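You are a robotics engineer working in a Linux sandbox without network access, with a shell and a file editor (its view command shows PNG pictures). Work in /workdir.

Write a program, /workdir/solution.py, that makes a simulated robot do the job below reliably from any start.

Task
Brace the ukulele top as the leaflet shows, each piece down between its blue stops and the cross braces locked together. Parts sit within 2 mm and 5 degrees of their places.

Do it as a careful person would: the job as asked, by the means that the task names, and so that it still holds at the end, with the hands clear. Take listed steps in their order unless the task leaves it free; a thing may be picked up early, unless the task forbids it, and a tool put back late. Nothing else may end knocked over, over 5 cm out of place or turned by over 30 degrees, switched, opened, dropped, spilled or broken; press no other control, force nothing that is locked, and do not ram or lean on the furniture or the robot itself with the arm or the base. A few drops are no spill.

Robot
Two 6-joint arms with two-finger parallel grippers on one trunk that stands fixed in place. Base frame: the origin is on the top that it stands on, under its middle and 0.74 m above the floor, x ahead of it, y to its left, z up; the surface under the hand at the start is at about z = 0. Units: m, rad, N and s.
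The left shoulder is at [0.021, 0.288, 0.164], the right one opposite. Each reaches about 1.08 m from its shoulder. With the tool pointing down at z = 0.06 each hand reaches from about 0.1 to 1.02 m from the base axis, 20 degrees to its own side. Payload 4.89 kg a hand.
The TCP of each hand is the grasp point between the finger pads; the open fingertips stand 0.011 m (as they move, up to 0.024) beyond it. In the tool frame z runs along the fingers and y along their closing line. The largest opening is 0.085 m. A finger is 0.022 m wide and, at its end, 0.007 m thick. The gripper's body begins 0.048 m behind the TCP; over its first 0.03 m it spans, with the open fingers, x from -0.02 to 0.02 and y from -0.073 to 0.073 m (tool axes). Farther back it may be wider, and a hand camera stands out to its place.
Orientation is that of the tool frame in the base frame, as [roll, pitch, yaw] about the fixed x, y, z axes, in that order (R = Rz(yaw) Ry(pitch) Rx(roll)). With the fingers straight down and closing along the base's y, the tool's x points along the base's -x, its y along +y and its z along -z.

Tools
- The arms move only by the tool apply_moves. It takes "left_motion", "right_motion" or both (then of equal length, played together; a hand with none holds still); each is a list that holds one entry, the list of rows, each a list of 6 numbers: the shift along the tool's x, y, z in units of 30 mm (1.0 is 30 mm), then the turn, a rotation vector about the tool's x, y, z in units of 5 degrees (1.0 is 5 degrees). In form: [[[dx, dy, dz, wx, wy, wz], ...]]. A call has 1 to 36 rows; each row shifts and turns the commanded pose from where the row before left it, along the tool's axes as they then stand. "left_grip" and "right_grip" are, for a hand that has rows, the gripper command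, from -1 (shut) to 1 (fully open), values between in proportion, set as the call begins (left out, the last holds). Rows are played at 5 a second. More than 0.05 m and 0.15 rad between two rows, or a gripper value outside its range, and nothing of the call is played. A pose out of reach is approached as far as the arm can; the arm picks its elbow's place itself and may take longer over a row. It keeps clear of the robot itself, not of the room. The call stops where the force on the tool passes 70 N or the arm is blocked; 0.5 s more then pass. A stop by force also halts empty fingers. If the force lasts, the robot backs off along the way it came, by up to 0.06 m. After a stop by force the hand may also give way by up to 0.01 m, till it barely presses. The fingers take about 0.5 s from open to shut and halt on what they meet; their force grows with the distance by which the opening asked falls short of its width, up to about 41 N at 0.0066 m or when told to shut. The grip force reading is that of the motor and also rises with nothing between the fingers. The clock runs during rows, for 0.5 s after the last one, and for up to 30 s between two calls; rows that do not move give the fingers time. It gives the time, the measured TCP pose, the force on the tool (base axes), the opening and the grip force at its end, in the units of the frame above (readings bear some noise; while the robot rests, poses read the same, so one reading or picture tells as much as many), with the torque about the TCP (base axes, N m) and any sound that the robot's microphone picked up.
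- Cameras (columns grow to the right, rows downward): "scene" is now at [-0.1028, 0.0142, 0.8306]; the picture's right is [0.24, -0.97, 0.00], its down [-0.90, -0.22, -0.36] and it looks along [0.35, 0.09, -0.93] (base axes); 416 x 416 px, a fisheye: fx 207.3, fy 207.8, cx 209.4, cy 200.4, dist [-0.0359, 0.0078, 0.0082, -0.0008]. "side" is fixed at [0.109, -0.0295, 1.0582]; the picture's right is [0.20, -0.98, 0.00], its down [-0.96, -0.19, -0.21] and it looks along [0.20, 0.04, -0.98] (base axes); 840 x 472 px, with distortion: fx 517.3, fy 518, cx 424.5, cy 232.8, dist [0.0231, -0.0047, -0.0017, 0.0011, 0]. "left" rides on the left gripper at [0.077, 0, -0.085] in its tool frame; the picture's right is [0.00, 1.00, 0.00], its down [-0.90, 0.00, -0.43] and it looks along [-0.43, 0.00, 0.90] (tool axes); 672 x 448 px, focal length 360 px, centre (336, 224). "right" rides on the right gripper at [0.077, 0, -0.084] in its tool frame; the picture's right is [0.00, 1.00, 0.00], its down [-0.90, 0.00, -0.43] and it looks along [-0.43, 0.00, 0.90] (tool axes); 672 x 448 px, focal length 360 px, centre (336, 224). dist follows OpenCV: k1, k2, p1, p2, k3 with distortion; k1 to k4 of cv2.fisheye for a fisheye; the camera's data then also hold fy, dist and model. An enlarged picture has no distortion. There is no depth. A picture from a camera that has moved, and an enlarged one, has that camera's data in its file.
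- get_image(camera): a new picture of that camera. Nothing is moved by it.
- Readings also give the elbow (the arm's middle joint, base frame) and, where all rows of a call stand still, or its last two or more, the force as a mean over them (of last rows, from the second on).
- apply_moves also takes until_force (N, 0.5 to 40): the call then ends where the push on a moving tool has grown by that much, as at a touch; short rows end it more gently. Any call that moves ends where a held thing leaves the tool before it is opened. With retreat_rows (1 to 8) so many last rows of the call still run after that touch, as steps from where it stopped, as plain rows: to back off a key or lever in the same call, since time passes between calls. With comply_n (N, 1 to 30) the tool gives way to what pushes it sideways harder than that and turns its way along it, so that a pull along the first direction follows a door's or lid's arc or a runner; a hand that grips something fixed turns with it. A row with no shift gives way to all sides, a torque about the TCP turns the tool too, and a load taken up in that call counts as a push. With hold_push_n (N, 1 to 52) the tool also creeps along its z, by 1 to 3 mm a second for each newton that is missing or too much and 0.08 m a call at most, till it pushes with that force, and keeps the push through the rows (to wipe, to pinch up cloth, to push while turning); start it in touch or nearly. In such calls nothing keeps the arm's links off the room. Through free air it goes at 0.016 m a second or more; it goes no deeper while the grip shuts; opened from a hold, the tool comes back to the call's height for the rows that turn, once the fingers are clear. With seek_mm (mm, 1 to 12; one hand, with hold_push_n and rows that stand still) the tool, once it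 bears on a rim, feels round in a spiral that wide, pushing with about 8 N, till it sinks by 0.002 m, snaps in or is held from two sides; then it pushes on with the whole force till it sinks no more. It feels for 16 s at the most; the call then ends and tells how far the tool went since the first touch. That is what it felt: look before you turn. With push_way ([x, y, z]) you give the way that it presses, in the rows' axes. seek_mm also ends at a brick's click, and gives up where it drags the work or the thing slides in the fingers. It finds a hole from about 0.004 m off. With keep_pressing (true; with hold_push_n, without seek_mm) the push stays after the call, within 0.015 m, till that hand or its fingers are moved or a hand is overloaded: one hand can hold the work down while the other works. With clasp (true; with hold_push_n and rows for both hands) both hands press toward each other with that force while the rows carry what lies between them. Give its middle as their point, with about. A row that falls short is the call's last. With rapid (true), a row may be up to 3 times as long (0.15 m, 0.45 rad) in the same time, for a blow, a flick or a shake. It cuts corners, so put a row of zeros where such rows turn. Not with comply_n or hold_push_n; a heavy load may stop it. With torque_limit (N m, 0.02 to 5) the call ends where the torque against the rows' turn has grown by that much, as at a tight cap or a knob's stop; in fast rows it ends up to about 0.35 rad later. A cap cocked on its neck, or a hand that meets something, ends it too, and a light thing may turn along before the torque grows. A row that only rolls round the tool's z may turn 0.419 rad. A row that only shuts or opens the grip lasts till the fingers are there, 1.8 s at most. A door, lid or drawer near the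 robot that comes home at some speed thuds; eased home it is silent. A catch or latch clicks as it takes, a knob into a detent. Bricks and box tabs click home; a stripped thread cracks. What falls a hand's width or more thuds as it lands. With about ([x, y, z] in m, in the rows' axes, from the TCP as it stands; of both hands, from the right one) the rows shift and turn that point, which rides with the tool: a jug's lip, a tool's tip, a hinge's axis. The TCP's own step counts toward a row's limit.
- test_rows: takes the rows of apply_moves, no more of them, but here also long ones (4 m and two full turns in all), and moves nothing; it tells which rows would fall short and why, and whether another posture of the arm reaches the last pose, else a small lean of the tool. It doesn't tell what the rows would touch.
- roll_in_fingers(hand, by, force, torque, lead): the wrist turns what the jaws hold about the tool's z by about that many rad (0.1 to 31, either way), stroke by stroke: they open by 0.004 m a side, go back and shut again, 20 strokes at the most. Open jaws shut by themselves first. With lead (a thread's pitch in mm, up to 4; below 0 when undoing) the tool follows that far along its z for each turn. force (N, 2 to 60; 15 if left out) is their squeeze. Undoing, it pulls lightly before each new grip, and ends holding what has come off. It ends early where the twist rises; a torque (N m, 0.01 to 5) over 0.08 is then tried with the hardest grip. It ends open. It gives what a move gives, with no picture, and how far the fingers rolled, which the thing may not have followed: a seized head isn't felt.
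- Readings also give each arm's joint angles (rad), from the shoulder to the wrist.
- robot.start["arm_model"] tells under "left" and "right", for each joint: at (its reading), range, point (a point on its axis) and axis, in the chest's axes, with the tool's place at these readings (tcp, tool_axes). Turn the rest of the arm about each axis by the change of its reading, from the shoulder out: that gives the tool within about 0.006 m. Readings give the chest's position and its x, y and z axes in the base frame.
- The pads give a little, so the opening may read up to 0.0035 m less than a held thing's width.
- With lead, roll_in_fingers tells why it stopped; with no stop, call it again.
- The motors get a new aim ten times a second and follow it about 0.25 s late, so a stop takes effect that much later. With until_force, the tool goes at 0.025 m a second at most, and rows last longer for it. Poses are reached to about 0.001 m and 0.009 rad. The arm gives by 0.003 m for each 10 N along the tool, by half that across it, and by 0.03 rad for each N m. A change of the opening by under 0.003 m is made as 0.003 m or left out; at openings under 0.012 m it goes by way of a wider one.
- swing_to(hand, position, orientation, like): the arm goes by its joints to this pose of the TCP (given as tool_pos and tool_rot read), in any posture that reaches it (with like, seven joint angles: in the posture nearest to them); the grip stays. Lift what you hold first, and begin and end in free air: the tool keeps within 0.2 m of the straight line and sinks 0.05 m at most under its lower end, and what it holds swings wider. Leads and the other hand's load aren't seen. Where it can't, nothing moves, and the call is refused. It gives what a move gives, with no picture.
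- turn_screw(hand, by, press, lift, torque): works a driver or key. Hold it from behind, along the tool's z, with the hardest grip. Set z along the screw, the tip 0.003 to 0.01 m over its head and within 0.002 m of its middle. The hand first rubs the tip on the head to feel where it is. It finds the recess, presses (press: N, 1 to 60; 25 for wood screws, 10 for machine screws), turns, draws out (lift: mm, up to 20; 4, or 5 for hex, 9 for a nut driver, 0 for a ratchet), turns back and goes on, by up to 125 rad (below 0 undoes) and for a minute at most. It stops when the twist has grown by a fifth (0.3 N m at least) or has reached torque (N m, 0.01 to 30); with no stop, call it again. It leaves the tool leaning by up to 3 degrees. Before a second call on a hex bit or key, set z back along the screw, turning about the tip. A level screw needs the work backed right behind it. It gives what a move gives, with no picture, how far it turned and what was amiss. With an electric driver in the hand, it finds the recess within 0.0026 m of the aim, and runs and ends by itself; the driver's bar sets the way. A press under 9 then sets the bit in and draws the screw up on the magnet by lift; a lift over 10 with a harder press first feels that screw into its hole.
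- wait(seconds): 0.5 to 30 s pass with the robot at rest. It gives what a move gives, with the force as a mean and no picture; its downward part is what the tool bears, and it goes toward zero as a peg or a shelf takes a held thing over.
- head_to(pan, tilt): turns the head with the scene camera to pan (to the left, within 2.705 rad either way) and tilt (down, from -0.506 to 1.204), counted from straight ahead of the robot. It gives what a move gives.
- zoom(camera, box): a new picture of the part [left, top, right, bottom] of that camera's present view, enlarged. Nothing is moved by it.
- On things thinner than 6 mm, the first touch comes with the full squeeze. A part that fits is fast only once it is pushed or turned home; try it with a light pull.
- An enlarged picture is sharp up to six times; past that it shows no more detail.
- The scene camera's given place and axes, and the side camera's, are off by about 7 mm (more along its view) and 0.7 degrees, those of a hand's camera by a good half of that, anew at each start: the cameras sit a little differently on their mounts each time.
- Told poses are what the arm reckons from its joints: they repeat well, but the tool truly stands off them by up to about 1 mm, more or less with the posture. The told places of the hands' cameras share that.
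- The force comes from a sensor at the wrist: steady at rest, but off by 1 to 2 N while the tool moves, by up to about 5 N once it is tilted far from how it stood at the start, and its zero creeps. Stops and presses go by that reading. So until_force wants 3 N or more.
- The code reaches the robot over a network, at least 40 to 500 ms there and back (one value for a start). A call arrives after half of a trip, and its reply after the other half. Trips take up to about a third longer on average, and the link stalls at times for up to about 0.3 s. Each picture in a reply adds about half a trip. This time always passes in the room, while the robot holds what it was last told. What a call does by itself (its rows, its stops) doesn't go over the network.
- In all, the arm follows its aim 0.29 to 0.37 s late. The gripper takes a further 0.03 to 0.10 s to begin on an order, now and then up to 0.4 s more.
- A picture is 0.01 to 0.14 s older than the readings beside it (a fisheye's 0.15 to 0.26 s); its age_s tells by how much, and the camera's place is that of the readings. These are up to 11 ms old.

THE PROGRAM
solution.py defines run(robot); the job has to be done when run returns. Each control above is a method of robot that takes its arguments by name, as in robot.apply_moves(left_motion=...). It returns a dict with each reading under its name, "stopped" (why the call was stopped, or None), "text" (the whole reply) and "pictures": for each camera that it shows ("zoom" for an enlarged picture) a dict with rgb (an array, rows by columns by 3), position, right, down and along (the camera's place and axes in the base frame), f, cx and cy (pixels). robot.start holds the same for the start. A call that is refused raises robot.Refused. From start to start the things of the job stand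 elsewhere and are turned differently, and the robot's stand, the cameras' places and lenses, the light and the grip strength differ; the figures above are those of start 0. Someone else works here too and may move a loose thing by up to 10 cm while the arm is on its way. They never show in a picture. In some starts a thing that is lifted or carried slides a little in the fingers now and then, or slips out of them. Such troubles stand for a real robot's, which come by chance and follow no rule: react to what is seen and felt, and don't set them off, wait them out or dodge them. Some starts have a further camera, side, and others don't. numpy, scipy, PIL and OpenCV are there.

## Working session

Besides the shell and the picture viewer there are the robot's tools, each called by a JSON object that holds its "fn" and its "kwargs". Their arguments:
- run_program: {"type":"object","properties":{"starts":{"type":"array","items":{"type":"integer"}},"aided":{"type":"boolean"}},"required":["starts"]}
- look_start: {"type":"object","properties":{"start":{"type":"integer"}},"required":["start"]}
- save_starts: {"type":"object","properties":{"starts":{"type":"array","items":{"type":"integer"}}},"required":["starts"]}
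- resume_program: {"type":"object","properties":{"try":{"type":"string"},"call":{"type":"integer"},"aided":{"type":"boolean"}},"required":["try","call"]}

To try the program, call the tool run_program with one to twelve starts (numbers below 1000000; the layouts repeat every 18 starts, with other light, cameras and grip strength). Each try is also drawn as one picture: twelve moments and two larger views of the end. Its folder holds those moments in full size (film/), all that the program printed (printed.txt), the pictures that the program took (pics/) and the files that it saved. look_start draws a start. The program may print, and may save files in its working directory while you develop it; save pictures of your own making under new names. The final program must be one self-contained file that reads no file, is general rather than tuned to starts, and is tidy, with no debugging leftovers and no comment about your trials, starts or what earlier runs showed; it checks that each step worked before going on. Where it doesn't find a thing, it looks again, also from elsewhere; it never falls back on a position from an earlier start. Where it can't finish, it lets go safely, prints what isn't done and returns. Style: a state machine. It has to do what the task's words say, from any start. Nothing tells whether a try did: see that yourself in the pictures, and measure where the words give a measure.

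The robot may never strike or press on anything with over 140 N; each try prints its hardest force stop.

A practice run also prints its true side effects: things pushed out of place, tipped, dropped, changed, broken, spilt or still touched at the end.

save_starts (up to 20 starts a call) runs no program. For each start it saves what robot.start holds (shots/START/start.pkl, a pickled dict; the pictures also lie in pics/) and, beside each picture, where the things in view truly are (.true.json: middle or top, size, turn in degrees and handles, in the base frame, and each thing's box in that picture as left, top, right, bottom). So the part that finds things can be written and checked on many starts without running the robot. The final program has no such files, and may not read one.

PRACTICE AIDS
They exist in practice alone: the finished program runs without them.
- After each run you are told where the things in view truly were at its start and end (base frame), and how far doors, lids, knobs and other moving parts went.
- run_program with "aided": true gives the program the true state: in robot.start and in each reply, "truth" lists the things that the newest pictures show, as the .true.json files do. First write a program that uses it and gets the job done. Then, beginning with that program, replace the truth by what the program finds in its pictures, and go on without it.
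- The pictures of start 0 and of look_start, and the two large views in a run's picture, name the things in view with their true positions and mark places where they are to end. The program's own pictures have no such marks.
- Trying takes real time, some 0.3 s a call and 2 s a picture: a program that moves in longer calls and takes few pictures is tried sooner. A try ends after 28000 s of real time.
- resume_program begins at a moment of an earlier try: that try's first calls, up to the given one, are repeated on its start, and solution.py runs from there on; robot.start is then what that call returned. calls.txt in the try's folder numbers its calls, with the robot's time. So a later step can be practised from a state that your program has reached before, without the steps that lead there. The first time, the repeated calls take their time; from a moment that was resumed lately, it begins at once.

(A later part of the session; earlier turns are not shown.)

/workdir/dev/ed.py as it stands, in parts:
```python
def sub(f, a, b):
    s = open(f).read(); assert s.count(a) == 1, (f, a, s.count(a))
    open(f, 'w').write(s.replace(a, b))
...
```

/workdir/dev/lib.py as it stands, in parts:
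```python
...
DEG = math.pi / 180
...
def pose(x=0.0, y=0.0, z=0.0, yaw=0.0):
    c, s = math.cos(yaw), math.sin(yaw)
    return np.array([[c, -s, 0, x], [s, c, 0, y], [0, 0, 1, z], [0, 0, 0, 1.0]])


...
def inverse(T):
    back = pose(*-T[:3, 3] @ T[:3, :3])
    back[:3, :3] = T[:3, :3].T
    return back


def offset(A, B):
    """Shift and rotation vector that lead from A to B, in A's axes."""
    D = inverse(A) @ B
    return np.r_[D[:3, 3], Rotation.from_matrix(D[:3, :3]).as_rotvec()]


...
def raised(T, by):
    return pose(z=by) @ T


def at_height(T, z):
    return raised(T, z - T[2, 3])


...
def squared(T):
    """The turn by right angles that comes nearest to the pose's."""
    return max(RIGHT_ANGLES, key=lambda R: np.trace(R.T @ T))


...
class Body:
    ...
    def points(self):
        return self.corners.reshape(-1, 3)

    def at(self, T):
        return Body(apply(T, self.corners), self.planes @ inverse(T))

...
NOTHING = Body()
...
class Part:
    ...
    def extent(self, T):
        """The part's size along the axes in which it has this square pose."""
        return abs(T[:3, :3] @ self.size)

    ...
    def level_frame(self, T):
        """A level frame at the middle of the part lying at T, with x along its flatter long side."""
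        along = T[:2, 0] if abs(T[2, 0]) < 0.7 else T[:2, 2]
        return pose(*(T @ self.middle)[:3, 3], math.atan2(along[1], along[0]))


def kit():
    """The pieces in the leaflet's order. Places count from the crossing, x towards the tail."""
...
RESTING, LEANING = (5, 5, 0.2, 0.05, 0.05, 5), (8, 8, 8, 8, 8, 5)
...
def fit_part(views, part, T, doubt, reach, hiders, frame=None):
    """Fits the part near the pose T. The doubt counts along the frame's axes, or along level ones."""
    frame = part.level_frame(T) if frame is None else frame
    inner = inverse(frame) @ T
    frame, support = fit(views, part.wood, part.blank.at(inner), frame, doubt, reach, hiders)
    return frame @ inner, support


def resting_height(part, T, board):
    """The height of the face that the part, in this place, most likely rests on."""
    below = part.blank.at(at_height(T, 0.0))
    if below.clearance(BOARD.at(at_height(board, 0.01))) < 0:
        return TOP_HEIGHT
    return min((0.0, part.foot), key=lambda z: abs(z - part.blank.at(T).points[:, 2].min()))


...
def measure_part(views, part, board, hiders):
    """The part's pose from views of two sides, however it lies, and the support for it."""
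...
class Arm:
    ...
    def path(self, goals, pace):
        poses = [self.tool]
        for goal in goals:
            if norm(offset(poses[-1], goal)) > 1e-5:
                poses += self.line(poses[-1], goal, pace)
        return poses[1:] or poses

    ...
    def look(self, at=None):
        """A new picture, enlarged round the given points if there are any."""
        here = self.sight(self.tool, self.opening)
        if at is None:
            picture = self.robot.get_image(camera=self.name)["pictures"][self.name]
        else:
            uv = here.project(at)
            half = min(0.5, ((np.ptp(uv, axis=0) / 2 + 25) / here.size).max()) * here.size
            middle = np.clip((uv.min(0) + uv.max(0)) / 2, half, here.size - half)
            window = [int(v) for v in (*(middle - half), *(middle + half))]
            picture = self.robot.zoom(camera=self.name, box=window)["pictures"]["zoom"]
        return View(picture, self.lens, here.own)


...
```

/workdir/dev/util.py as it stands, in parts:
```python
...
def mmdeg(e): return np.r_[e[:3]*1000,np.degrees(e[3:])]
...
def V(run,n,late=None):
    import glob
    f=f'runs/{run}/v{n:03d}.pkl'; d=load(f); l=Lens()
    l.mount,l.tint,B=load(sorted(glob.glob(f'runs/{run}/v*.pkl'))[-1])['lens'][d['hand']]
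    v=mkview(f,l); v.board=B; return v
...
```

```bash
cd /workdir && cat src/60_job.py
```

```text
# ---------------------------------------------------------------- the job

MOST_TRIES, MOST_SETBACKS = 14, 50
LOOKOUT = 0.36
STATIONS = ([hanging(0.36, y, LOOKOUT, math.copysign(math.pi / 2, -y)) for y in (0.26, 0.03, -0.01, -0.2)]
            + [hanging(x, y, LOOKOUT, math.pi) for x in (0.22, 0.52) for y in (0.2, -0.2)]
            + [hanging(0.42, y, LOOKOUT, 0) for y in (0.42, 0, -0.42)])


def joint_shift(stalls):
    """The shift at which the upper cross brace most likely drops into the lower one.

    `stalls` lists the shifts at which it stuck, each with its height then. It sticks half-way
    down if it is off along one of the braces, and on top if it is off along both.
    """
    shifts = np.array(list(itertools.product(np.arange(-10, 11) * 0.2 * MM, repeat=2)))

    def clears(shift):
        return 1 / (1 + np.exp((abs(shifts - shift).T / MM - (NOTCH_WIDTH - 8) / 2) / 0.15))

    belief = np.exp(-0.5 * (norm(shifts, axis=1) / 0.0007) ** 2)
    for shift, height in stalls:
        x, y = clears(shift)
        belief *= 0.02 + ((1 - x) * (1 - y) if height > 0.013 else x + y - 2 * x * y)
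    return max(shifts, key=lambda shift: belief @ clears(shift).prod(0))


class Job:
    """The state machine. Each state is a method that returns the next state."""

    def __init__(self, robot):
        self.robot = robot
        self.arms = [Arm(robot, "right", -1), Arm(robot, "left", 1)]
        self.bench = Bench(self.arms)
        self.parts = self.bench.parts
        self.arm, self.part = self.arms[0], self.parts[0]
        self.plan = self.held = self.failed = self.trouble = None
        self.stations, self.false_leads = list(STATIONS), []

    def run(self):
        state, setbacks = self.survey, 0
        while state:
            try:
                state = state()
            except (Setback, self.robot.Refused) as trouble:
                print(f"{self.part.name}, {state.__name__}: {trouble}")
                setbacks, self.failed, self.trouble = setbacks + 1, state, trouble
                state = None if state == self.finish else self.recover if setbacks < MOST_SETBACKS else self.finish
        undone = [part.name for part in self.parts if not part.done]
        print("Not in place: " + ", ".join(undone) if undone else "The top is braced.")

    # ------------------------------------------------------------ states

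    def survey(self):
        """Each hand learns the board's place and its camera's mount, and looks over its side."""
        bench = self.bench
        for arm in (arm for arm in self.arms if arm.board is None):
            towards = -arm.side * math.pi / 2
            side_view = self.look_from(arm, hanging(0.36, 0.04 + 0.23 * arm.side, LOOKOUT, towards))
            for x, y in ((0.36, 0.05), (0.3, -0.05), (0.42, 0.15)):
                views = [self.look_from(arm, hanging(x, y, LOOKOUT, towards))]
                board = find_board(views[0], self.parts)
                if board is not None:
                    break
            else:
                return self.finish
            x, y = board[:2, 3]
            if bench.leaflet is NOTHING:
                front = find_leaflet(self.look_from(arm, hanging(x - 0.03, y + 0.03 * arm.side, 0.34, math.pi) @ twist(ry=-0.5)), board)
                bench.leaflet = NOTHING if front is None else LEAFLET.at(front)
            views.append(self.look_from(arm, hanging(x, y, 0.2, -towards)))
            arm.go(hanging(x, y, 0.2, math.pi), hanging(x, y, 0.12, math.pi))
            views.append(arm.look())
            for some, reach in ((views[:2], 0.012), (views, 0.004)):
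                board, support = fit(some, "stop", bench.stops, board, (10, 10, 0.3, 0.05, 0.05, 3), reach, calibrate=True)
            if support < 0.6:
                raise Setback("the stops are not plain to see")
            bench.board = arm.board = board
            bench.side_views.append(side_view)
            for view in (side_view, views[0]):
                self.notice(view, [part for part in self.parts if part.brace == (arm.side < 0)])
        return self.choose

    def choose(self):
        """Turns to the next piece in the leaflet's order."""
        undone = [part for part in self.parts if not part.done]
        if not undone:
            return self.inspect
        self.part = undone[0]
        if self.part.tries > MOST_TRIES:
            return self.finish
        if self.stations and any(part.at is None for part in undone):
            return self.search
        if self.part.at is None:
            self.part.tries += MOST_TRIES // 2
            self.stations, self.false_leads = list(STATIONS), []
            return self.choose
        return self.study

    def search(self):
        """Looks for missing pieces from the next station."""
        station = self.stations.pop(0)
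        arms = [arm for arm in self.arms if arm.reaches(station)]
        if arms:
            arm = min(arms, key=lambda arm: arm.radius(station) - 0.15 * (arm is self.arm))
            self.notice(self.look_from(arm, station), self.parts)
        return self.choose

    def study(self):
        """Looks at the piece from two sides to learn how it lies and which piece it is."""
        part, bench = self.part, self.bench
        arm, spots = bench.viewpoints(part)
        views = [self.look_from(arm, spot, part.blank.at(part.at).points) for spot in spots]
        T, support = measure_part(views, part, bench.board, bench.obstacles(part))
        if support < 0.55:
            self.false_leads.append(part.at @ part.middle)
            raise Setback("it is not where it was seen")
        part.at = T
        if part.foot and abs(T[2, 3] - part.foot) < 0.001:
            bench.plate_rest = PLATE_REST.at(T)
        if not part.notch:
            return self.decide
        guesses = [(max(notch_seen(view, brace, T @ pose(yaw=yaw)) for view in views), i, yaw)
                   for i, brace in enumerate(self.parts) if brace.notch and not brace.done for yaw in (0, math.pi)]
        (second, _, _), (best, i, yaw) = sorted(guesses)[-2:]
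        if best < second + 0.2:
            raise Setback("its notch is not plain to see")
        brace = self.parts[i]
        part.at, brace.at = brace.at, T @ pose(yaw=yaw)
        return self.decide if brace is part else self.choose

    def decide(self):
        """Plans the piece's way to its place or, if there is none, what to move aside first."""
        part, bench = self.part, self.bench
        if part is not next(part for part in self.parts if not part.done):
            self.plan = bench.plan_aside(part, turn_over=False)
        else:
            self.plan = bench.plan_placing(part)
            if self.plan is None:
                others = [other for other in self.parts[self.parts.index(part) + 1:] if other.at is not None]
                others.sort(key=lambda other: other.body.at(other.at).clearance(part.body.at(part.at)))
                for away in [[other] for other in others] + list(itertools.combinations(others, 2)):
                    if bench.plan_placing(part, *away):
                        self.part, away[0].done = away[0], False
                        return self.study
                self.plan = bench.plan_aside(part, turn_over=abs(part.at[2, 2]) < 0.7 or (part.brace and part.at[2, 2] < 0))
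        if self.plan is None:
            raise Setback("there is no room to take hold of it")
        return self.pick

    def pick(self):
        """Takes hold of the piece, after a last look at it and its neighbours."""
        part, (arm, grip) = self.part, self.plan.first
        view = self.look_from(arm, backed(part.at @ grip.pose, 0.09), opening=grip.width + PICK_PLAY)
        part.tries += 1
        if self.notice(view, self.parts):
            return self.choose
        self.take(self.plan.first, view, RESTING, self.bench.obstacles(part))
        self.refit_held([arm.look()], (8, 1, 0.5, 0.1, 0.3, 1), 0.01)
        return self.hand_over if self.plan.meeting is not None else self.deliver()

    def hand_over(self):
        """Gives a piece that lay on its side to the other hand, a quarter turn round."""
        (giver, grip), taker = self.plan.first, self.plan.last.arm
        self.carry(self.plan.meeting @ grip.pose)
        self.part.at = giver.tool @ self.held
        taker.travel(backed(self.part.at @ self.plan.last.grip.pose, 0.09), self.plan.last.grip.width + PICK_PLAY)
        self.take(self.plan.last, taker.look(), (4, 3, 3, 1, 2, 2), (PALM + fingers(giver.opening)).at(giver.tool))
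        giver.grip(grip.width + PICK_PLAY)
        giver.go(backed(giver.tool, 0.08), pace=0.015)
        giver.park()
        self.refit_held([taker.look()], (5, 1, 2, 0.5, 2, 1), 0.008)
        return self.deliver()

    def set_aside(self):
        """Lays the held piece on a free spot of the table."""
        arm = self.arm
        spot = self.bench.free_spot(self.part, arm, self.held)
        self.carry(raised(spot, 0.018))
        arm.feel(raised(spot, -0.006), 5, 0.002)
        self.release(arm.tool @ self.held)
        return self.choose

    def seat(self):
        """Lines the held piece up with its stops and lowers it between them."""
        arm, part = self.arm, self.part
        hover = 0.034 if part.notch == "down" else 0.025
        self.carry(raised(plumb(arm.board @ self.plan.slot @ inverse(self.held)), hover))
        stalls = []
        for _ in range(8):
            goal, point = self.line_up()
            shift = (arm.board @ part.place)[:2, :2] @ joint_shift(stalls)
            arm.go(pose(*shift, hover - 0.012) @ goal, pace=0.005)
            arm.settle(pose(*shift) @ goal, point)
            if not arm.feel(at_height(arm.tool, goal[2, 3] - 0.007), 4, 0.0015):
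                raise Setback("it did not touch down")
            miss = (apply(arm.tool, point) - apply(goal, point)) @ (arm.board @ part.place)[:3, :3]
            if part.notch == "down" and miss[2] > 0.0055:
                stalls.append((miss[:2], miss[2]))
            elif miss[2] < 0.011:
                arm.push(10)
                if arm.tool[2, 3] - goal[2, 3] < 0.0035:
                    self.release(arm.board @ self.plan.slot)
                    return self.check
            arm.go(at_height(arm.tool, goal[2, 3] + hover), pace=0.005)
        raise Setback("it does not go down between its stops")

    def check(self):
        """Presses on the piece to feel that it is down, and sees that it lies between its stops."""
        arm, part = self.arm, self.part
        part.at, lookout, opening = arm.board @ part.place, arm.tool, arm.opening
        for x in (-0.2, 0.2) if part.brace else (0,):
            top = hanging(*apply(part.at, part.size * (x, 0, 1)) + (0, 0, tip(0.0)), heading(lookout))
            arm.go(raised(top, 0.025), opening=0.0)
            if not arm.feel(raised(top, -0.005), 8, 0.002) or abs(arm.tool[2, 3] - top[2, 3]) > 0.0015:
                raise Setback("it is not down")
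            arm.go(raised(arm.tool, 0.025))
        arm.go(lookout, opening=opening)
        part.miss = self.in_place(arm.look(), part)
        if part.miss is None:
            raise Setback("it does not lie between its stops")
        part.done = True
        return self.choose

    def inspect(self):
        """Looks the finished top over, and takes up again whatever has left its place."""
        arm, doubtful = self.arm, list(self.parts)
        for x, y, towards in ((0, -0.04, -math.pi / 2), (0, 0.04, math.pi / 2), (-0.04, 0, math.pi), (0, 0, 0)):
            station = hanging(*arm.board[:2, 3] + (x, y), 0.24, towards)
            if doubtful and arm.reaches(station):
                view = self.look_from(arm, station)
                doubtful = [part for part in doubtful if self.in_place(view, part) is None]
        for part in doubtful:
            self.lose(part)
        return self.choose if doubtful else self.finish

    def recover(self):
        """Frees the hands after a setback and has the piece looked for again."""
        for arm in self.arms:
            if arm is not self.arm and arm.tool[2, 3] < 0.25:
                self.withdraw(arm)
                arm.park()
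        if self.arm.holding and self.failed in (self.hand_over, self.seat):
            return self.set_aside
        self.let_go(self.arm)
        if any(arm.board is None for arm in self.arms):
            return self.survey
        if self.held is not None or not isinstance(self.trouble, Unreachable):
            self.lose(self.part)
        return self.choose

    def finish(self):
        """Sets down whatever is held and takes both hands away."""
        for arm in self.arms:
            self.let_go(arm)
            arm.park()

    # ------------------------------------------------------------ steps that states share

    def look_from(self, arm, station, at=None, opening=None):
        for other in self.arms:
            if other is not arm:
                other.park()
        self.arm = arm
        arm.travel(station, opening)
        return arm.look(at)

    def lose(self, part):
        """Forgets where the piece is and plans to look for it, first round that place."""
        self.stations = list(STATIONS)
        if part.at is not None:
            x, y = (self.arm.tool if part is self.part and self.held is not None else part.at)[:2, 3]
            self.stations[:0] = [pose(x, y, 0, towards) @ hanging(0.04, 0, LOOKOUT, 0) for towards in (math.pi, math.pi / 2)]
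        part.at, part.done, self.held = None, False, None
        part.tries += 1

    def notice(self, view, parts):
        """Brings the places of these loose pieces up to date. Tells whether one had been moved."""
        bench, loose = self.bench, [part for part in parts if not part.done]
        gone = [part for part in loose if part.at is not None and is_gone(view, part, bench.obstacles(part))]
        for part in gone:
            self.lose(part)
        for part in loose:
            if part.at is None:
                ruled_out = [A for A, B in itertools.combinations(self.false_leads, 2) if apart(A, B) < 0.015]
                part.at = sight_part(view, part, bench.board, ruled_out, bench.pieces(), bench.obstacles())
        return bool(gone)

    def take(self, hold, view, doubt, hiders):
        """Corrects the piece's pose from the view, goes in by feel and shuts the fingers on it."""
        part, (arm, grip), failed = self.part, hold, self.bench.failed_picks
        part.at, support = fit_part([view], part, part.at, doubt, 0.005, hiders)
        if support < 0.5:
            raise Setback("it is not where it was seen")
        T = part.at @ grip.pose
        deeper = 0.001 * min(2, sum(apart(T, F) < 0.03 for _, F in failed))
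        failed.append((arm, T))
        arm.go(backed(T, grip.depth + 0.03))
        if arm.feel(backed(T, -deeper), 5):
            if offset(arm.tool, T)[2] > max(0.002, grip.depth - 0.006):
                raise Setback("the fingers met something")
            arm.go(backed(arm.tool, 0.001 + tip(grip.width) - tip(arm.opening)))
        arm.grip(0.0)
        if not arm.holding or abs(arm.opening - grip.width) > 0.003:
            raise Setback("the fingers did not shut on it")
        failed.pop()
        miss = offset(T, arm.tool)
        self.arm, self.held = arm, pose(-miss[0], 0, -miss[2]) @ inverse(grip.pose)

    def refit_held(self, views, doubt, reach):
        """Measures how the piece sits in the fingers."""
        arm = self.arm
        tips = arm.tool @ pose(z=tip(arm.opening) - 0.005)
        T, support = fit_part(views, self.part, arm.tool @ self.held, doubt, reach, NOTHING, tips)
        if support < 0.4:
            raise Setback("it does not sit right in the fingers")
        self.held, self.part.at = inverse(arm.tool) @ T, T

    def deliver(self):
        return self.set_aside if self.plan.slot is None else self.seat

    def carry(self, goal):
        goals = self.bench.route(self.part, self.arm, self.held, goal)
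        self.arm.test(*goals)
        self.arm.go(*goals, pace=0.02)
        if not self.arm.holding:
            raise Setback("it slipped out of the fingers")

    def see_board(self, view, hiders):
        """The board's frame as this view shows it."""
        board, support = fit([view], "stop", self.bench.stops, self.arm.board, (3, 3, 1.5, 0, 0, 0.7), 0.004, hiders)
        if support < 0.5:
            raise Setback("the stops are not plain to see")
        return board

    def line_up(self):
        """The tool pose that seats the held piece, and the point in the hand that matters most."""
        arm, part, slot = self.arm, self.part, self.plan.slot
        view = arm.look()
        self.refit_held([view], (0.7, 0.7, 2, 0.5, 1, 1), 0.006)
        if part.brace:
            end = part.blank.at(self.held).points[:, 0].max()
            stretches = [box(-12, 12, -8, 8, 5, 25).at(arm.tool @ pose(x)) for x in (end - 0.008, 0.022)]
            self.refit_held([arm.look(stretch.points) for stretch in stretches], (1, 1, 4, 0.5, 3, 1), 0.002)
        board = at_height(self.see_board(view, self.bench.pieces()), arm.board[2, 3])
        if part.notch == "down":
            board = board @ pose(*next(other.miss for other in self.parts if other.notch == "up"))
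        anchor = apply(part.place, np.array([NOTCH_AT * MM if part.notch else 0, 0, 0]))
        goal = plumb(board @ slot @ inverse(self.held))
        point = apply(self.held @ inverse(slot), anchor)
        return pose(*apply(board, anchor) - apply(goal, point)) @ goal, point

    def in_place(self, view, part):
        """The piece's small shift from its place, in the board's axes, or None if it is not there."""
        board = self.see_board(view, self.bench.pieces())
        hiders = self.bench.pieces(part) + self.bench.stops.at(board)
        T, support = fit_part([view], part, board @ part.place, (2, 2, 0.2, 0.05, 0.05, 2), 0.003, hiders)
        miss = offset(board @ part.place, T)
        if support < 0.5 or norm(miss[:2]) > 0.0016 or abs(miss[5]) > 3.5 * DEG:
            return None
        return part.place[:3, :2] @ np.clip(miss[:2], -0.0005, 0.0005)

    def release(self, at):
        self.withdraw(self.arm)
        self.part.at, self.held = at, None

    def withdraw(self, arm):
        """Opens the fingers, if they hold something, and draws them back."""
        if arm.holding:
            arm.grip(arm.opening + RELEASE_PLAY)
        arm.go(backed(arm.tool, 0.07), pace=0.015)

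    def let_go(self, arm):
        """Lowers what the hand holds until it rests, and leaves it there."""
        if arm.holding:
            arm.feel(at_height(arm.tool, 0.0), 5)
        if arm.tool[2, 3] < 0.25:
            self.withdraw(arm)


def run(robot):
    Job(robot).run()
```

```bash
cd /workdir && cat dev/log.py dev/trace.py dev/mk.py dev/ed.py dev/ev.sh dev/sm.sh dev/util.py dev/q13.py dev/t7.py dev/lay.py
```

```text
import pickle as _pk, os as _os
np.set_printoptions(suppress=True, linewidth=200, precision=2)
_LOG = open('log.txt', 'w'); _N = [0]; _TRUTH = {}
def log(*a):
    print(*a, file=_LOG); _LOG.flush()
def mmdeg(e): return np.r_[e[:3]*1000, np.degrees(e[3:])]
def xyz(T): return np.r_[T[:3,3]*1000, np.degrees(heading(T))]
def f1(v): return '['+' '.join(f'{x:.1f}' for x in v)+']'
class _Spy:
    def __init__(s, robot): s.r = robot; s.calls = 0; s.arms = {}
    def __getattr__(s, k):
        v = getattr(s.r, k)
        if not callable(v) or k == 'Refused': return v
        def f(**kw):
            r = v(**kw); s.calls += 1
            if k in ('get_image', 'zoom'):
                _N[0] += 1; cam = kw['camera']; pic = list(r['pictures'].values())[0]
                _pk.dump({'pic': pic, 'truth': r.get('truth'), 'hand': cam, 'lens': {n: (a.lens.mount, a.lens.tint, a.board) for n, a in s.arms.items()}, 'read': {a: b for a, b in s.last.items() if a not in ('pictures', 'truth')}}, open(f'v{_N[0]:03d}.pkl', 'wb'))
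                ch = ''
                for t in r.get('truth') or []:
                    if 'brace' in t['name'] or 'block' in t['name'] or 'plate' in t['name']:
                        key = (t['centre'], t['yaw'], t['tilt'])
                        if _TRUTH.get(t['name']) != key: ch += f" | {t['name'].replace('ukulele ','')[:5]}{'R' if 'rest' in t['name'] else ''} {key}"
                        _TRUTH[t['name']] = key
                log(f'  #{s.calls} pic v{_N[0]:03d} {cam}{ch}')
            elif k != 'test_rows':
                s.last = r
            return r
        return f

def _resume(robot, k=0):
    st = _pk.load(open(f'/workdir/shots/{k}/start.pkl', 'rb'))
    class Fake: start = st
    arms = []
    for n, s in (('left', 1), ('right', -1)):
        a = Arm(Fake, n, s); a.robot = robot; a.readings = robot.start; arms.append(a)
    robot.arms = {a.name: a for a in arms}; robot.last = robot.start
    return arms

_play = Arm.play
def _play2(self, path, opening=None, **o):
    try: return _play(self, path, opening, **o)
    finally:
        r = self.readings; h = self.name
        snd = [l for l in r['text'].split('\n') if any(w in l for w in ('sound', 'reach', 'thud', 'click'))]
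        log(f"  #{self.robot.calls} t{r['time_s']:.0f} {h[0]} {f1(xyz(self.tool))} e{f1(mmdeg(offset(path[-1], self.tool)))} F{f1(r[h+'_wrist_force'])} M{f1(np.array(r[h+'_ft_torque'])*10)} w{r[h+'_grip_width']*1000:.1f} g{r[h+'_grip_force']:.0f}", (r['stopped'] or '')[:60].replace('stopped in ',''), *[x[:150] for x in snd])
        if norm(r[h+'_wrist_force']) > 14 and 'hold_push_n' not in o: log('!! FORCE', self.robot.calls, h, f1(xyz(self.tool)), f1(r[h+'_wrist_force']))
Arm.play = _play2
import time as _time, traceback as _tb
def _short(v):
    if isinstance(v, np.ndarray) and v.shape == (4, 4): return f1(xyz(v)) + f'^{math.degrees(math.acos(min(1,max(-1,v[2,2])))):.0f}'
    if isinstance(v, (float, np.floating)): return f'{v:.2f}'
    if isinstance(v, tuple): return '(' + ' '.join(map(_short, v)) + ')'
    if isinstance(v, Arm): return v.name
    return str(v)
_fit0 = fit
def fit(views, material, body, guess, doubt, reach, hiders=NOTHING, calibrate=False):
    T, s = _fit0(views, material, body, guess, doubt, reach, hiders, calibrate)
    if not _QUIET[0]: log(f'    fit {material} {f1(mmdeg(offset(guess, T)))} {s:.2f}')
    return T, s
_QUIET = [0]
def _quiet(name, show):
    f = globals()[name]
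    def g(*a, **k):
        _QUIET[0] += 1
        try: r = f(*a, **k)
        finally: _QUIET[0] -= 1
        show(a, r); return r
    globals()[name] = g
_quiet('sight_part', lambda a, r: log('   sight', a[1].name, _short(r)))
_quiet('measure_part', lambda a, r: log('   measure', a[1].name, _short(r)))
_quiet('notch_seen', lambda a, r: r > 0.15 and log('   notch', a[1].name, _short(a[2]), _short(r)))
def _state(name):
    f = getattr(Job, name)
    def g(self):
        log(f'== {name} {self.part.name} t{self.arm.readings["time_s"]:.0f} call{self.robot.calls} cpu{_time.process_time():.0f}')
        try: r = f(self)
        except Setback as e: log('!! SETBACK', self.part.name, name, str(e)[:90]); raise
        if name == 'decide' and self.plan:
            p = self.plan; log('   plan', _short((p.cost, p.first.arm, p.first.grip.pose, p.first.grip.width * 1000, p.last.arm, p.last.grip.pose, p.meeting, p.slot)))
        return r
    g.__name__ = name; setattr(Job, name, g)
for _n in 'survey choose search study decide pick hand_over set_aside seat check inspect recover finish'.split(): _state(_n)
_lu = Job.line_up
def _line_up(self):
    g, p = _lu(self); _G[:] = g, p, self; log('   goal', _short(g), 'held', f1(mmdeg(offset(pose(), self.held @ self.plan.last.grip.pose))))
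    _pk.dump({'held': self.held, 'goal': g, 'point': p, 'slot': self.plan.slot, 'part': self.part.name, 'grip': self.plan.last.grip.pose}, open(f'g{_N[0]:03d}.pkl', 'wb')); return g, p
Job.line_up = _line_up; _G = []
def _miss(a):
    g, p, j = _G; return f1((apply(a.tool, p) - apply(g, p)) @ (a.board @ j.part.place)[:3, :3] * 1000) + f' yaw {math.degrees(wrap(heading(a.tool) - heading(g))):.1f}'

_feel = Arm.feel
def _feel2(self, goal, force, pace=0.005):
    r = _feel(self, goal, force, pace)
    if force == 4: log('   touch', _G[2].part.name, r, _miss(self))
    if force == 8: log('   press', r, f'{(self.tool[2,3]-goal[2,3]-0.005)*1000:.2f}')
    return r
Arm.feel = _feel2
_push = Arm.push
def _push2(self, force):
    _push(self, force); log('   pushed', _G[2].part.name, _miss(self))
Arm.push = _push2
def run(robot):
    robot = _Spy(robot); job = Job(robot); robot.arms = {a.name: a for a in job.arms}; robot.last = robot.start
    job.run()
    log('END', [p.done for p in job.parts], f't{job.arm.readings["time_s"]:.0f} calls{robot.calls} cpu{_time.process_time():.0f}')
import glob,sys
src=''.join(open(f).read() for f in sorted(glob.glob('/workdir/src/*.py')))
open('/workdir/dev/lib.py','w').write(src)
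if len(sys.argv)>1:
    open('/workdir/solution.py','w').write(src+''.join('\n\n'+open(f).read() for f in sys.argv[1:] if f!='final'))
def sub(f, a, b):
    s = open(f).read(); assert s.count(a) == 1, (f, a, s.count(a))
    open(f, 'w').write(s.replace(a, b))
def between(f, a, b, new):
    s = open(f).read(); i = s.index(a); j = s.index(b, i) if b else len(s)
    open(f, 'w').write(s[:i] + new + s[j:])
H, G, S, R, W, V, F, A, P, J = ('/workdir/src/' + n + '.py' for n in '00_head 10_geometry 15_solid 20_gripper 25_work 30_vision 35_find 40_arm 50_plan 60_job'.split())
#!/bin/bash
# key events of runs
for d in "$@"; do echo "--- $d"; grep -E '^!!|touch|pushed|press|END|plan|goal' $d/log.txt | sed -e 's/ cross brace//; s/True //; s/\^180//g' | awk '/goal/{sub(/.*held/,"held"); printf "%s ", $0; next} /pushed|press/{sub(/^ +/,""); sub(/pushed [a-z ]*\[/,"pushed ["); printf " | %s", $0; next} /touch/{sub(/^ +touch/,""); printf "%s", $0; if (1) printf "\n   "; next} {printf "\n%s\n", $0}' | grep -v '^ *$' | cut -c1-200; done
#!/bin/bash
# summary of a run's log
grep -v '^  #[0-9]* t[0-9]' $1/log.txt | grep -v 'pic v[0-9]* [a-z]*$' | cut -c1-${2:-210}
import pickle, sys, os, time
sys.path.insert(0,'/workdir/dev')
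from lib import *
np.set_printoptions(suppress=True,linewidth=170,precision=2)
def load(n): return pickle.load(open(n,'rb'))
def toolof(d):
    T=pose(*d['read'][d['hand']+'_tool_pos']); T[:3,:3]=Rotation.from_euler('xyz',d['read'][d['hand']+'_tool_rot']).as_matrix(); return T
def mkview(n,lens,w=None):
    d=load(n)
    if d['hand']+'_tool_pos' not in d['read']:
        p=d['pic']; C=pose(*p['position']); C[:3,:3]=np.stack([p['right'],p['down'],p['along']],1)
        Mt=pose(0.077,0,-0.0843); a=25.5*DEG; Mt[:3,:3]=np.array([[0,1,0],[-math.cos(a),0,-math.sin(a)],[-math.sin(a),0,math.cos(a)]]).T
        T=C@inverse(Mt); d['read'].update({d['hand']+'_tool_pos':T[:3,3],d['hand']+'_tool_rot':Rotation.from_matrix(T[:3,:3]).as_euler('xyz'),d['hand']+'_grip_width':w or 0.085})
    pass; v=View(d['pic'],lens,fingers(float(np.clip(d['read'][d['hand']+'_grip_width'],0,.085))).at(toolof(d))); v.d=d; v.tool=toolof(d); return v
def mmdeg(e): return np.r_[e[:3]*1000,np.degrees(e[3:])]
def xyz(T): return np.r_[T[:3,3]*1000,np.degrees(heading(T))]
def draw(view,sets,scale=2):
    im=cv2.resize(np.uint8(view.rgb[...,::-1]),None,fx=scale,fy=scale,interpolation=cv2.INTER_CUBIC)
    for body,col in sets:
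        P,n=view.outline(body)
        for u in view.project(P): cv2.circle(im,tuple(np.int32(np.round(((u+.5)*scale-.5)*16))),12,col,-1,cv2.LINE_AA,4)
    return im
def V(run,n,late=None):
    import glob
    f=f'runs/{run}/v{n:03d}.pkl'; d=load(f); l=Lens()
    l.mount,l.tint,B=load(sorted(glob.glob(f'runs/{run}/v*.pkl'))[-1])['lens'][d['hand']]
    v=mkview(f,l); v.board=B; return v
def truthpose(v,p):
    t=[t for t in v.d['truth'] if t['name'].endswith(p.name)][0]
    return pose(*t['centre'][:2],t['centre'][2]-p.size[2]/2,t['yaw']*DEG)
def mapim(v,m): return np.uint8(255*np.dstack([v.maps[m]]*3))
import util; from util import *
import lib
p=kit()[0]; stops=sum((q.stops for q in kit()),NOTHING)
cases=[('019_start4',(18,19),pose(.315,.211,.0208,93*DEG)),('019_start5',(10,11),pose(.390,.313,.009,106*DEG)),('017_start3',(16,17),pose(.373,.319,.009,102*DEG))]
ims=[]
for run,ns,T0 in cases:
    vs=[V(run,n) for n in ns]; vs[1].lens=vs[0].lens; hid=stops.at(vs[0].board)
    row=[]
    for v in vs:
        T,s=fit_part([v],p,T0,RESTING,0.006,hid); T,s=fit_part([v],p,T,RESTING,0.003,hid); print(run,'single',mmdeg(offset(T0,T)),round(s,2)); row.append(draw(v,[(p.blank.at(T),(0,255,0))],1))
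    ims.append(np.vstack(row))
    for sw in (0.15,0.3,0.5):
        lib.SWAY=sw*DEG; p.at=T0
        T,s=fit_part(vs,p,T0,RESTING,0.004,hid); T2,s2=measure_part(vs,p,vs[0].board,hid)
        print('  ',sw,mmdeg(offset(T0,T)),round(s,2),mmdeg(offset(T0,T2)),round(s2,2))
cv2.imwrite('view/a.png',cv2.resize(np.hstack(ims),None,fx=.65,fy=.65,interpolation=cv2.INTER_AREA))
# offline planning over all layouts
from lay import *
class Fake: pass
for s in range(18):
    Fake.start=load(f'shots/{s}/start.pkl') if os.path.exists(f'shots/{s}/start.pkl') else load(f'shots/{s+18}/start.pkl')
    job=Job(Fake); b=job.bench; th=things(s); tr={t['name'].replace('ukulele ',''):t for t in th}
    leaf=min([t for t in th if t['name']=='leaflet'],key=lambda t:abs(t['centre'][1]))
    F=pose(*leaf['centre'][:2],0,(leaf['yaw']+90+90)%180*DEG-90*DEG)@pose(-0.0965+0.007)
    b.leaflet=LEAFLET.at(F); b.board=pose(0.318 if F[0,3]<0.54 else 0.368,round((F[1,3]-0.016)/0.05).__mul__(0.05).__add__(0.016).clip(0.016,0.116) if 0 else float(np.clip(round((F[1,3]-0.016)/0.05)*0.05+0.016,0.016,0.116)),TOP_HEIGHT,-90*DEG)
    v=Sight.__new__(View); pic=Fake.start['pictures']['left']
    if s<12:
        l=Lens(); mkview(f'runs/007_start{s}/left_zone0.pkl',l); B=find_board(mkview(f'runs/007_start{s}/left_board1.pkl',l),job.parts)
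        b.board=pose(round((B[0,3]-.018)/.05)*.05+.018,round((B[1,3]-.016)/.05)*.05+.016,TOP_HEIGHT,-90*DEG)
    for a in job.arms: a.board=b.board
    for p in job.parts: t=tr[p.name]; p.at=pose(*t['centre'][:2],p.foot,t['yaw']*DEG)
    b.plate_rest=PLATE_REST.at(job.parts[0].at)
    out=f'{s} {b.board[:2,3]}:'; t0=time.time()
    for p in job.parts:
        arm,ends=b.viewpoints(p)
        pl=b.plan_placing(p)
        if pl is None:
            r=[(hand_room(g.width,PICK_PLAY).at(p.at@g.pose).clearance(b.obstacles(p)),hand_room(g.width,PICK_PLAY).at(p.at@g.pose).clearance(b.floor()),g.width) for g in p.grips if (p.at@g.pose)[2,2]<-.9 and g.width<.03]
            out+=f' | {p.name[:3]} NONE {np.array(max(r))*1000} picks{len(list(b.picks(p)))} slot{p.body.at(b.board@p.place).clearance(b.pieces(p)):.3f}'
        else:
            a,g=pl.first; a.readings=dict(a.readings); T=p.at@g.pose; a.readings[a.name+'_tool_pos']=T[:3,3]; a.readings[a.name+'_tool_rot']=Rotation.from_matrix(T[:3,:3]).as_euler('xyz'); a.readings[a.name+'_grip_width']=g.width
            r=b.route(p,a,inverse(g.pose),raised(b.board@pl.slot@g.pose,0.025))
            out+=f' | {p.name[:3]} {arm.name[0]}{apart(*ends)*100:.0f} {a.name[0]} {pl.cost:.1f} x{g.pose[0,3]*1000:.0f} w{g.width*1000:.0f} h{(r[0][2,3]-g.pose[2,3])*1000:.0f}'+('v' if len(r)>3 else '')
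        p.at=b.board@p.place; p.done=True
    print(out,round(time.time()-t0,1))
from util import *
import json,glob
def things(s):
    out={}
    for f in glob.glob(f'shots/{s}/pics/*.true.json')+glob.glob(f'shots/{s+18}/pics/*.true.json'):
        for t in json.load(open(f))['things']: out[(t['name'],tuple(np.round(t['centre'],2)))]=t
    for f in glob.glob(f'runs/007_start{s}/*.pkl'):
        for t in load(f)['truth']: out[(t['name'],tuple(np.round(t['centre'],2)))]=t
    return list(out.values())
def solid(t):
    l,w,h=np.array(t['size'])*500
    return box(-l,l,-w,w,-h,h).at(pose(*t['centre'],t['yaw']*DEG))
names=[p.name for p in kit()]
if __name__=='__main__':
  ims=[]
  for s in range(18):
    th=things(s); im=np.full((400,560,3),255,np.uint8)
    f=lambda P:np.int32(np.c_[280-P[:,1]*350,330-P[:,0]*350])
    for t in th:
        S=solid(t); part=t['name'].replace('ukulele ','') in names
        col=(0,0,220) if part else (200,0,0) if t['size'][2]>0.05 else (120,120,120)
        cv2.polylines(im,[cv2.convexHull(f(S.corners))],True,col,1,cv2.LINE_AA)
    for y in (.42,-.42): cv2.circle(im,tuple(f(np.array([[.06,y]]))[0]),26,(0,0,0))
    cv2.putText(im,str(s),(270,380),0,.8,(0,0,0),2)
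    ims.append(im[30:390,20:540])
    tall=[(round(solid(t).gap(np.array([*p['centre'][:2],0.02]))*1000),p['name'][-12:],t['name'],t['centre'][:2]) for p in th if p['name'].replace('ukulele ','') in names for t in th if t['size'][2]>0.02 and t['name'].replace('ukulele ','') not in names]
    print(s,[x for x in sorted(tall) if x[0]<125])
  cv2.imwrite('view/a.png',cv2.resize(np.vstack([np.hstack(ims[i:i+3]) for i in range(0,18,3)]),None,fx=.85,fy=.85,interpolation=cv2.INTER_AREA))
```

```bash
cd /workdir && cat > dev/q14.py <<'E'
import util; from util import *
import lib
p=kit()[0]; stops=sum((q.stops for q in kit()),NOTHING)
cases=[('019_start4',(18,19),pose(.315,.211,.0208,93*DEG)),('019_start5',(10,11),pose(.390,.313,.009,106*DEG)),('017_start3',(16,17),pose(.373,.319,.009,102*DEG))]
f0=lib.fit_part
def fp(views,part,T,doubt,reach,hiders,frame=None):
    r=f0(views,part,T,doubt,reach,hiders,frame); print('    ',doubt[2],reach,mmdeg(offset(T0,T)),'->',mmdeg(offset(T0,r[0])),round(r[1],2)); return r
lib.fit_part=fp
for run,ns,T0 in cases:
    vs=[V(run,n) for n in ns]; vs[1].lens=vs[0].lens; hid=stops.at(vs[0].board)
    print(run,[v.f for v in vs], vs[0].board[:3,3])
    p.at=T0
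    T2,s2=measure_part(vs,p,vs[0].board,hid)
E
python3 dev/q14.py; grep -n -A3 'v01[01]' runs/019_start5/log.txt | cut -c1-200 | head -30
```

```text
019_start4 [2092.8, 2101.9] [0.37 0.07 0.02]
     8 0.012 [0. 0. 0. 0. 0. 0.] -> [ -0.27   0.72  -0.34 -13.35   1.98   0.63] 0.86
     8 0.004 [ -0.27   0.72  -0.34 -13.35   1.98   0.63] -> [ -0.17   0.29   0.98 -16.07   1.34   0.61] 0.57
     0.2 0.004 [-0.12  0.99  0.    0.    0.    0.41] -> [-0.78  1.26 -0.1  -0.   -0.01  0.06] 0.5
     8 0.012 [ 0.  0.  0.  0.  0. 90.] -> [ 2.82  0.35  5.22  2.6  -0.42 88.01] 0.06
     8 0.004 [ 2.82  0.35  5.22  2.6  -0.42 88.01] -> [ 2.23 -0.25  7.67 -4.77 -6.52 85.68] 0.05
     0.2 0.004 [ 1.92 -0.29  0.    0.    0.   85.89] -> [ 0.69  0.93 -0.01 -0.    0.   83.06] 0.0
019_start5 [1622.3, 1529.8] [0.37 0.07 0.02]
     8 0.012 [0. 0. 0. 0. 0. 0.] -> [  1.12   1.51  -0.6  -13.78  -0.93  -0.41] 0.97
     8 0.004 [  1.12   1.51  -0.6  -13.78  -0.93  -0.41] -> [  1.4    1.58  -1.46 -13.97  -1.07  -0.49] 0.88
     0.2 0.004 [ 1.36  2.19 -9.    0.    0.   -0.35] -> [ 2.15  5.52 -8.88  0.   -0.01  0.28] 0.41
     8 0.012 [ 0.  0.  0.  0.  0. 90.] -> [ -0.58   1.22  12.14 -10.38   8.19  79.34] 0.0
     8 0.004 [ -0.58   1.22  12.14 -10.38   8.19  79.34] -> [  0.28   0.47  10.99 -11.46  13.26  76.77] 0.0
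     0.2 0.004 [ 0.41  1.16  0.    0.    0.   77.23] -> [-0.89  1.45 -0.    0.   -0.   77.93] 0.0
017_start3 [1501.3, 1569.6] [0.37 0.07 0.02]
     8 0.012 [0. 0. 0. 0. 0. 0.] -> [  0.72   2.02  -0.74 -13.06  -1.17  -0.4 ] 0.97
     8 0.004 [  0.72   2.02  -0.74 -13.06  -1.17  -0.4 ] -> [  0.94   2.01  -1.27 -13.43  -1.53  -0.6 ] 0.85
     0.2 0.004 [ 0.88  2.59 -9.    0.    0.   -0.41] -> [ 1.67  6.04 -8.87  0.   -0.01  0.45] 0.35
     8 0.012 [ 0.  0.  0.  0.  0. 90.] -> [-0.43  3.21  0.23 -1.38  0.53 89.34] 0.0
     8 0.004 [-0.43  3.21  0.23 -1.38  0.53 89.34] -> [ 0.06  3.19  0.65 -0.44 -0.25 87.95] 0.0
     0.2 0.004 [ 0.05  3.2   0.    0.    0.   87.95] -> [ 0.19  3.15  0.01 -0.    0.   87.86] 0.0
36:  #32 pic v010 left
37-  #34 t89 l [602.3 334.6 327.9 -73.5] e[0.2 -0.3 2.1 -0.3 0.4 0.1] F[-0.8 -0.4 0.1] M[0.4 -1.0 -0.2] w85.3 g0 
38:  #35 pic v011 left
39-   measure bridge plate ([388.1 313.9 7.5 105.7]^14 0.88)
40-== decide bridge plate t89 call35 cpu12
41-   plan (0.75 left [0.0 0.0 24.8 0.0]^180 24.00 left [0.0 0.0 24.8 0.0]^180 None [74.0 0.0 0.0 -90.0]^0)
```

```bash
cd /workdir && ls runs | tr '\n' ' '; grep -l 'left the tool' runs/*/log.txt runs/*/printed.txt 2>/dev/null; for f in $(grep -l 'left the tool' runs/*/log.txt); do echo $f; grep -B6 -m2 'left the tool' $f | cut -c1-220; done
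```

```text
002_start0 003_start0 005_start0 006_start0 007_start0 007_start1 007_start10 007_start11 007_start2 007_start3 007_start4 007_start5 007_start6 007_start7 007_start8 007_start9 008_start0 009_start0 010_start0 011_start0 012_start0 013_start0 014_start1 015_start1 016_start1 017_start1 017_start2 017_start3 018_start2 019_start0 019_start2 019_start4 019_start5 019_start6 019_start7 runs/008_start0/log.txt
runs/012_start0/log.txt
runs/017_start2/log.txt
runs/019_start0/log.txt
runs/019_start4/log.txt
runs/017_start2/printed.txt
runs/019_start0/printed.txt
runs/019_start4/printed.txt
runs/008_start0/log.txt
pre [-1.93  0.66  0.13 -0.   -0.    0.32] 1.0
  #109 t255 r [ 513.6  -245.7    60.7   -67.61] e[-0.35  0.17 -0.6  -0.21 -0.17 -0.07] F[-0.5 -0.2  0.2] w20.0 g0 
  #110 t258 r [ 513.8  -245.9    27.7   -67.61] e[-0.09  0.06  0.4  -0.21 -0.17 -0.07] F[-0.4 -0.1  0.6] w20.0 g0 
  #111 t259 r [ 513.8  -245.9    27.7   -67.61] e[-0.09  0.06  0.4  -0.32  0.29 -0.07] F[-0.2 -0.5  0.9] w8.0 g40 
  #112 t261 r [ 513.8  -245.6    88.1   -67.61] e[-0.37 -0.05  0.   -0.32  0.29 -0.07] F[-0.4 -0.3 -0.1] w8.0 g41 
  #113 pic v034 right | strai ([0.514, -0.247, 0.068], -68.0, 0)
  #114 t266 r [318.2  118.8   84.   179.98] e[  0.13   0.06 -24.96   0.29   0.07   0.02] F[-0.2 -0.2 -0.1] w0.0 g32 stopped in row 21 (right hand): the held thing left the tool; the commanded pose is now the measured one
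--
pre [-0.66  0.1  -1.26 -0.    0.   -0.32] 1.0
  #150 t338 l [225.5  273.2   96.5  114.82] e[ 0.14 -0.69 -0.12  0.15  0.23 -0.15] F[-0.1  0.   0.5] w40.0 g0 
  #151 t341 l [225.7  273.4   55.6  114.82] e[ 0.24 -0.43 -1.22  0.15  0.23 -0.15] F[-0.2 -0.2  0.6] w40.0 g0 
  #152 t342 l [225.7  273.4   55.7  114.82] e[ 0.24 -0.43 -1.32  0.03  0.23 -0.15] F[-0.3 -0.1  1. ] w28.1 g40 
  #153 t345 l [225.8  273.2  136.9  114.82] e[ 0.01 -0.42 -1.52  0.15  0.23 -0.15] F[-0.1 -0.5 -0.9] w28.1 g41 
  #154 pic v046 left | neck  ([0.226, 0.274, 0.107], 115.0, 0)
  #155 t347 l [289.9 195.1 135.9 159.4] e[ 29.13  34.97 -50.7   -0.03  -0.15  20.29] F[-0.4  0.5  0.3] w0.0 g33 stopped in row 8 (left hand): the held thing left the tool; the commanded pose is now the measured one stopp
runs/012_start0/log.txt
  #28 t320 r [287.2 -212.6 99.8 -135.1] e[1.0 1.1 0.2 0.1 -0.2 0.3] F[-0.5 -0.1 0.1] w8.0 g41 
  #29 t323 r [288.6 -12.9 100.4 -135.1] e[0.2 -0.1 -0.4 0.1 -0.2 0.3] F[-0.1 -0.7 0.0] w8.0 g41 
  #30 t327 r [287.5 -212.8 100.3 -135.1] e[0.9 0.8 -0.3 0.1 -0.2 0.3] F[-0.5 0.2 -0.6] w8.0 g41 
  #31 t331 r [288.3 -13.1 100.4 -135.1] e[0.6 0.0 -0.4 0.1 -0.2 0.3] F[-0.5 -0.7 0.1] w8.0 g41 
  #32 t334 r [287.4 -213.0 99.7 -135.1] e[1.1 0.7 0.3 0.1 -0.2 0.3] F[-0.4 -0.2 -0.1] w8.0 g41 
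  #33 t338 r [288.5 -12.4 100.0 -135.1] e[-0.1 0.4 0.0 0.1 -0.2 0.3] F[-0.2 -0.8 -0.2] w8.0 g41 
  #34 t339 r [288.3 -78.2 100.2 -135.1] e[-95.2 95.1 -0.2 -0.1 -0.3 0.3] F[-0.9 -0.4 0.3] w0.0 g30 row 5 (right hand): the held thing left the tool; stopped in row 5 (right hand): the held thing left the tool; the comman
runs/017_start2/log.txt
  #148 t390 r [382.4 -141.1 68.9 99.4] e[0.1 -0.4 0.0 0.0 0.1 -0.1] F[-0.1 0.3 0.0] M[-0.4 -0.2 0.3] w20.0 g0 
  #149 t394 r [382.8 -141.1 26.7 99.4] e[0.0 0.0 0.2 0.0 0.1 -0.1] F[-0.5 0.2 0.6] M[-0.2 -0.7 0.2] w20.0 g0 
  #150 t396 r [382.8 -141.1 26.8 99.4] e[0.0 -0.0 -0.1 0.0 0.0 0.0] F[-0.1 0.1 0.4] M[0.0 -0.2 0.0] w8.1 g44 
  #151 pic v051 right | strai ([0.384, -0.142, 0.008], -81.0, 0)
    fit spruce [-0.2 0.1 -0.2 0.0 -0.2 0.1] 1.00
== seat straight brace t396 call151 cpu25
  #152 t403 r [317.3 218.7 72.0 179.9] e[-0.5 0.5 0.5 -0.2 -0.1 0.1] F[-0.4 0.2 -0.2] M[-0.3 -0.5 0.2] w0.0 g36 row 29 (right hand): the held thing left the tool
!! SETBACK straight brace seat stopped in row 29 (right hand): the held thing left the tool; the commanded pose is now th
runs/019_start0/log.txt
  #129 t274 r [333.9 -275.1 69.4 -17.2] e[-0.2 -0.3 0.6 -0.0 -0.0 -0.0] F[0.0 -0.5 0.4] M[0.7 0.3 0.1] w19.6 g0 
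  #130 t277 r [333.7 -275.2 27.1 -17.2] e[-0.3 -0.1 -0.1 -0.0 -0.0 -0.0] F[-0.4 0.0 0.9] M[0.0 -0.3 0.1] w19.6 g0 
  #131 t279 r [333.6 -275.2 27.0 -17.2] e[-0.1 0.0 0.1 0.0 0.0 0.0] F[-0.6 -0.1 0.3] M[0.1 -0.6 0.1] w8.0 g41 
  #132 pic v033 right | upper ([0.317, -0.27, 0.008], -17.0, 0)
    fit spruce [-0.2 -0.8 0.1 -0.0 -0.0 0.0] 1.00
== seat upper cross brace t279 call132 cpu17
  #134 t282 r [326.6 -231.1 82.1 -37.0] e[128.8 -182.1 -0.2 -0.2 -0.0 -98.1] F[-0.7 -0.6 0.0] M[0.9 -0.8 0.2] w0.0 g33 row 9 (right hand): the held thing left the tool;
!! SETBACK upper cross brace seat stopped in row 9 (right hand): the held thing left the tool; the commanded pose is now the
runs/019_start4/log.txt
  #39 t83 l [313.8 307.1 67.4 76.8] e[0.1 0.0 0.0 0.0 0.1 0.3] F[0.0 -0.6 0.4] M[0.8 0.2 0.0] w36.3 g0 
  #40 t85 l [314.0 307.0 34.2 77.3] e[0.0 0.3 -0.6 -0.0 0.1 -0.2] F[-0.5 -0.7 0.2] M[1.0 -0.7 0.3] w36.3 g0 
  #41 t87 l [314.0 307.0 34.1 77.3] e[-0.0 -0.0 0.1 0.0 0.0 0.0] F[-0.6 -0.5 0.1] M[0.7 -1.1 0.2] w24.0 g36 
  #42 pic v013 left | bridg ([0.314, 0.307, 0.012], -102.0, 0)
    fit rosewood [0.1 -0.2 -0.2 0.0 -0.1 -0.3] 0.93
== seat bridge plate t87 call42 cpu12
  #44 t90 l [336.7 175.9 70.9 45.2] e[-31.8 -184.0 0.1 0.2 0.3 -45.3] F[0.4 0.1 0.6] M[-0.4 0.5 0.1] w0.0 g26 row 12 (left hand): the held thing left the tool;
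!! SETBACK bridge plate seat stopped in row 12 (left hand): the held thing left the tool; the commanded pose is now the
```

```bash
cd /workdir && cat > /tmp/e.py <<'E'
import sys; sys.path.insert(0,'dev')
from ed import *
sub(F,'''        frame = part.level_frame(T)
        square = squared(inverse(frame) @ T)
        height = resting_height(part, T, board) + part.extent(square)[2] / 2
        T = at_height(frame, height) @ square @ inverse(part.middle)
        T, support = fit_part(views, part, T, RESTING, 0.004, hiders)
        fits.append((support - 0.05 * (square[2, 2] < 0.5), T, support))
''','''        frame = part.level_frame(T)
        T = frame @ squared(inverse(frame) @ T) @ inverse(part.middle)
        T = raised(T, resting_height(part, T, board) - part.blank.at(T).points[:, 2].min())
        T, support = fit_part(views, part, T, RESTING, 0.004, hiders)
        fits.append((support - 0.05 * (T[2, 2] < 0.5), T, support))
''')
sub(A,'''half = min(0.5, ((np.ptp(uv, axis=0) / 2 + 25) / here.size).max()) * here.size''','''half = np.clip(((np.ptp(uv, axis=0) / 2 + 25) / here.size).max(), 0.15, 0.5) * here.size''')
E
python3 /tmp/e.py; python3 dev/mk.py dev/log.py dev/trace.py; python3 dev/q14.py
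```

```text
019_start4 [2092.8, 2101.9] [0.37 0.07 0.02]
     8 0.012 [0. 0. 0. 0. 0. 0.] -> [ -0.27   0.72  -0.34 -13.35   1.98   0.63] 0.86
     8 0.004 [ -0.27   0.72  -0.34 -13.35   1.98   0.63] -> [ -0.17   0.29   0.98 -16.07   1.34   0.61] 0.57
     0.2 0.004 [-0.12  0.99  0.    0.    0.    0.41] -> [-0.78  1.26 -0.1  -0.   -0.01  0.06] 0.5
     8 0.012 [ 0.  0.  0.  0.  0. 90.] -> [ 2.82  0.35  5.22  2.6  -0.42 88.01] 0.06
     8 0.004 [ 2.82  0.35  5.22  2.6  -0.42 88.01] -> [ 2.23 -0.25  7.67 -4.77 -6.52 85.68] 0.05
     0.2 0.004 [ 1.92 -0.29  0.    0.    0.   85.89] -> [ 0.69  0.93 -0.01 -0.    0.   83.06] 0.0
019_start5 [1622.3, 1529.8] [0.37 0.07 0.02]
     8 0.012 [0. 0. 0. 0. 0. 0.] -> [  1.12   1.51  -0.6  -13.78  -0.93  -0.41] 0.97
     8 0.004 [  1.12   1.51  -0.6  -13.78  -0.93  -0.41] -> [  1.4    1.58  -1.46 -13.97  -1.07  -0.49] 0.88
     0.2 0.004 [ 1.36  2.19  0.    0.    0.   -0.35] -> [ 1.8   1.34 -0.11  0.    0.    0.35] 0.89
     8 0.012 [ 0.  0.  0.  0.  0. 90.] -> [ -0.58   1.22  12.14 -10.38   8.19  79.34] 0.0
     8 0.004 [ -0.58   1.22  12.14 -10.38   8.19  79.34] -> [  0.28   0.47  10.99 -11.46  13.26  76.77] 0.0
     0.2 0.004 [ 0.41  1.16  0.    0.    0.   77.23] -> [-0.89  1.45 -0.    0.   -0.   77.93] 0.0
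017_start3 [1501.3, 1569.6] [0.37 0.07 0.02]
     8 0.012 [0. 0. 0. 0. 0. 0.] -> [  0.72   2.02  -0.74 -13.06  -1.17  -0.4 ] 0.97
     8 0.004 [  0.72   2.02  -0.74 -13.06  -1.17  -0.4 ] -> [  0.94   2.01  -1.27 -13.43  -1.53  -0.6 ] 0.85
     0.2 0.004 [ 0.88  2.59  0.    0.    0.   -0.41] -> [ 1.1   1.87 -0.09  0.    0.    0.45] 0.85
     8 0.012 [ 0.  0.  0.  0.  0. 90.] -> [-0.43  3.21  0.23 -1.38  0.53 89.34] 0.0
     8 0.004 [-0.43  3.21  0.23 -1.38  0.53 89.34] -> [ 0.06  3.19  0.65 -0.44 -0.25 87.95] 0.0
     0.2 0.004 [ 0.05  3.2   0.    0.    0.   87.95] -> [ 0.19  3.15  0.01 -0.    0.   87.86] 0.0
```

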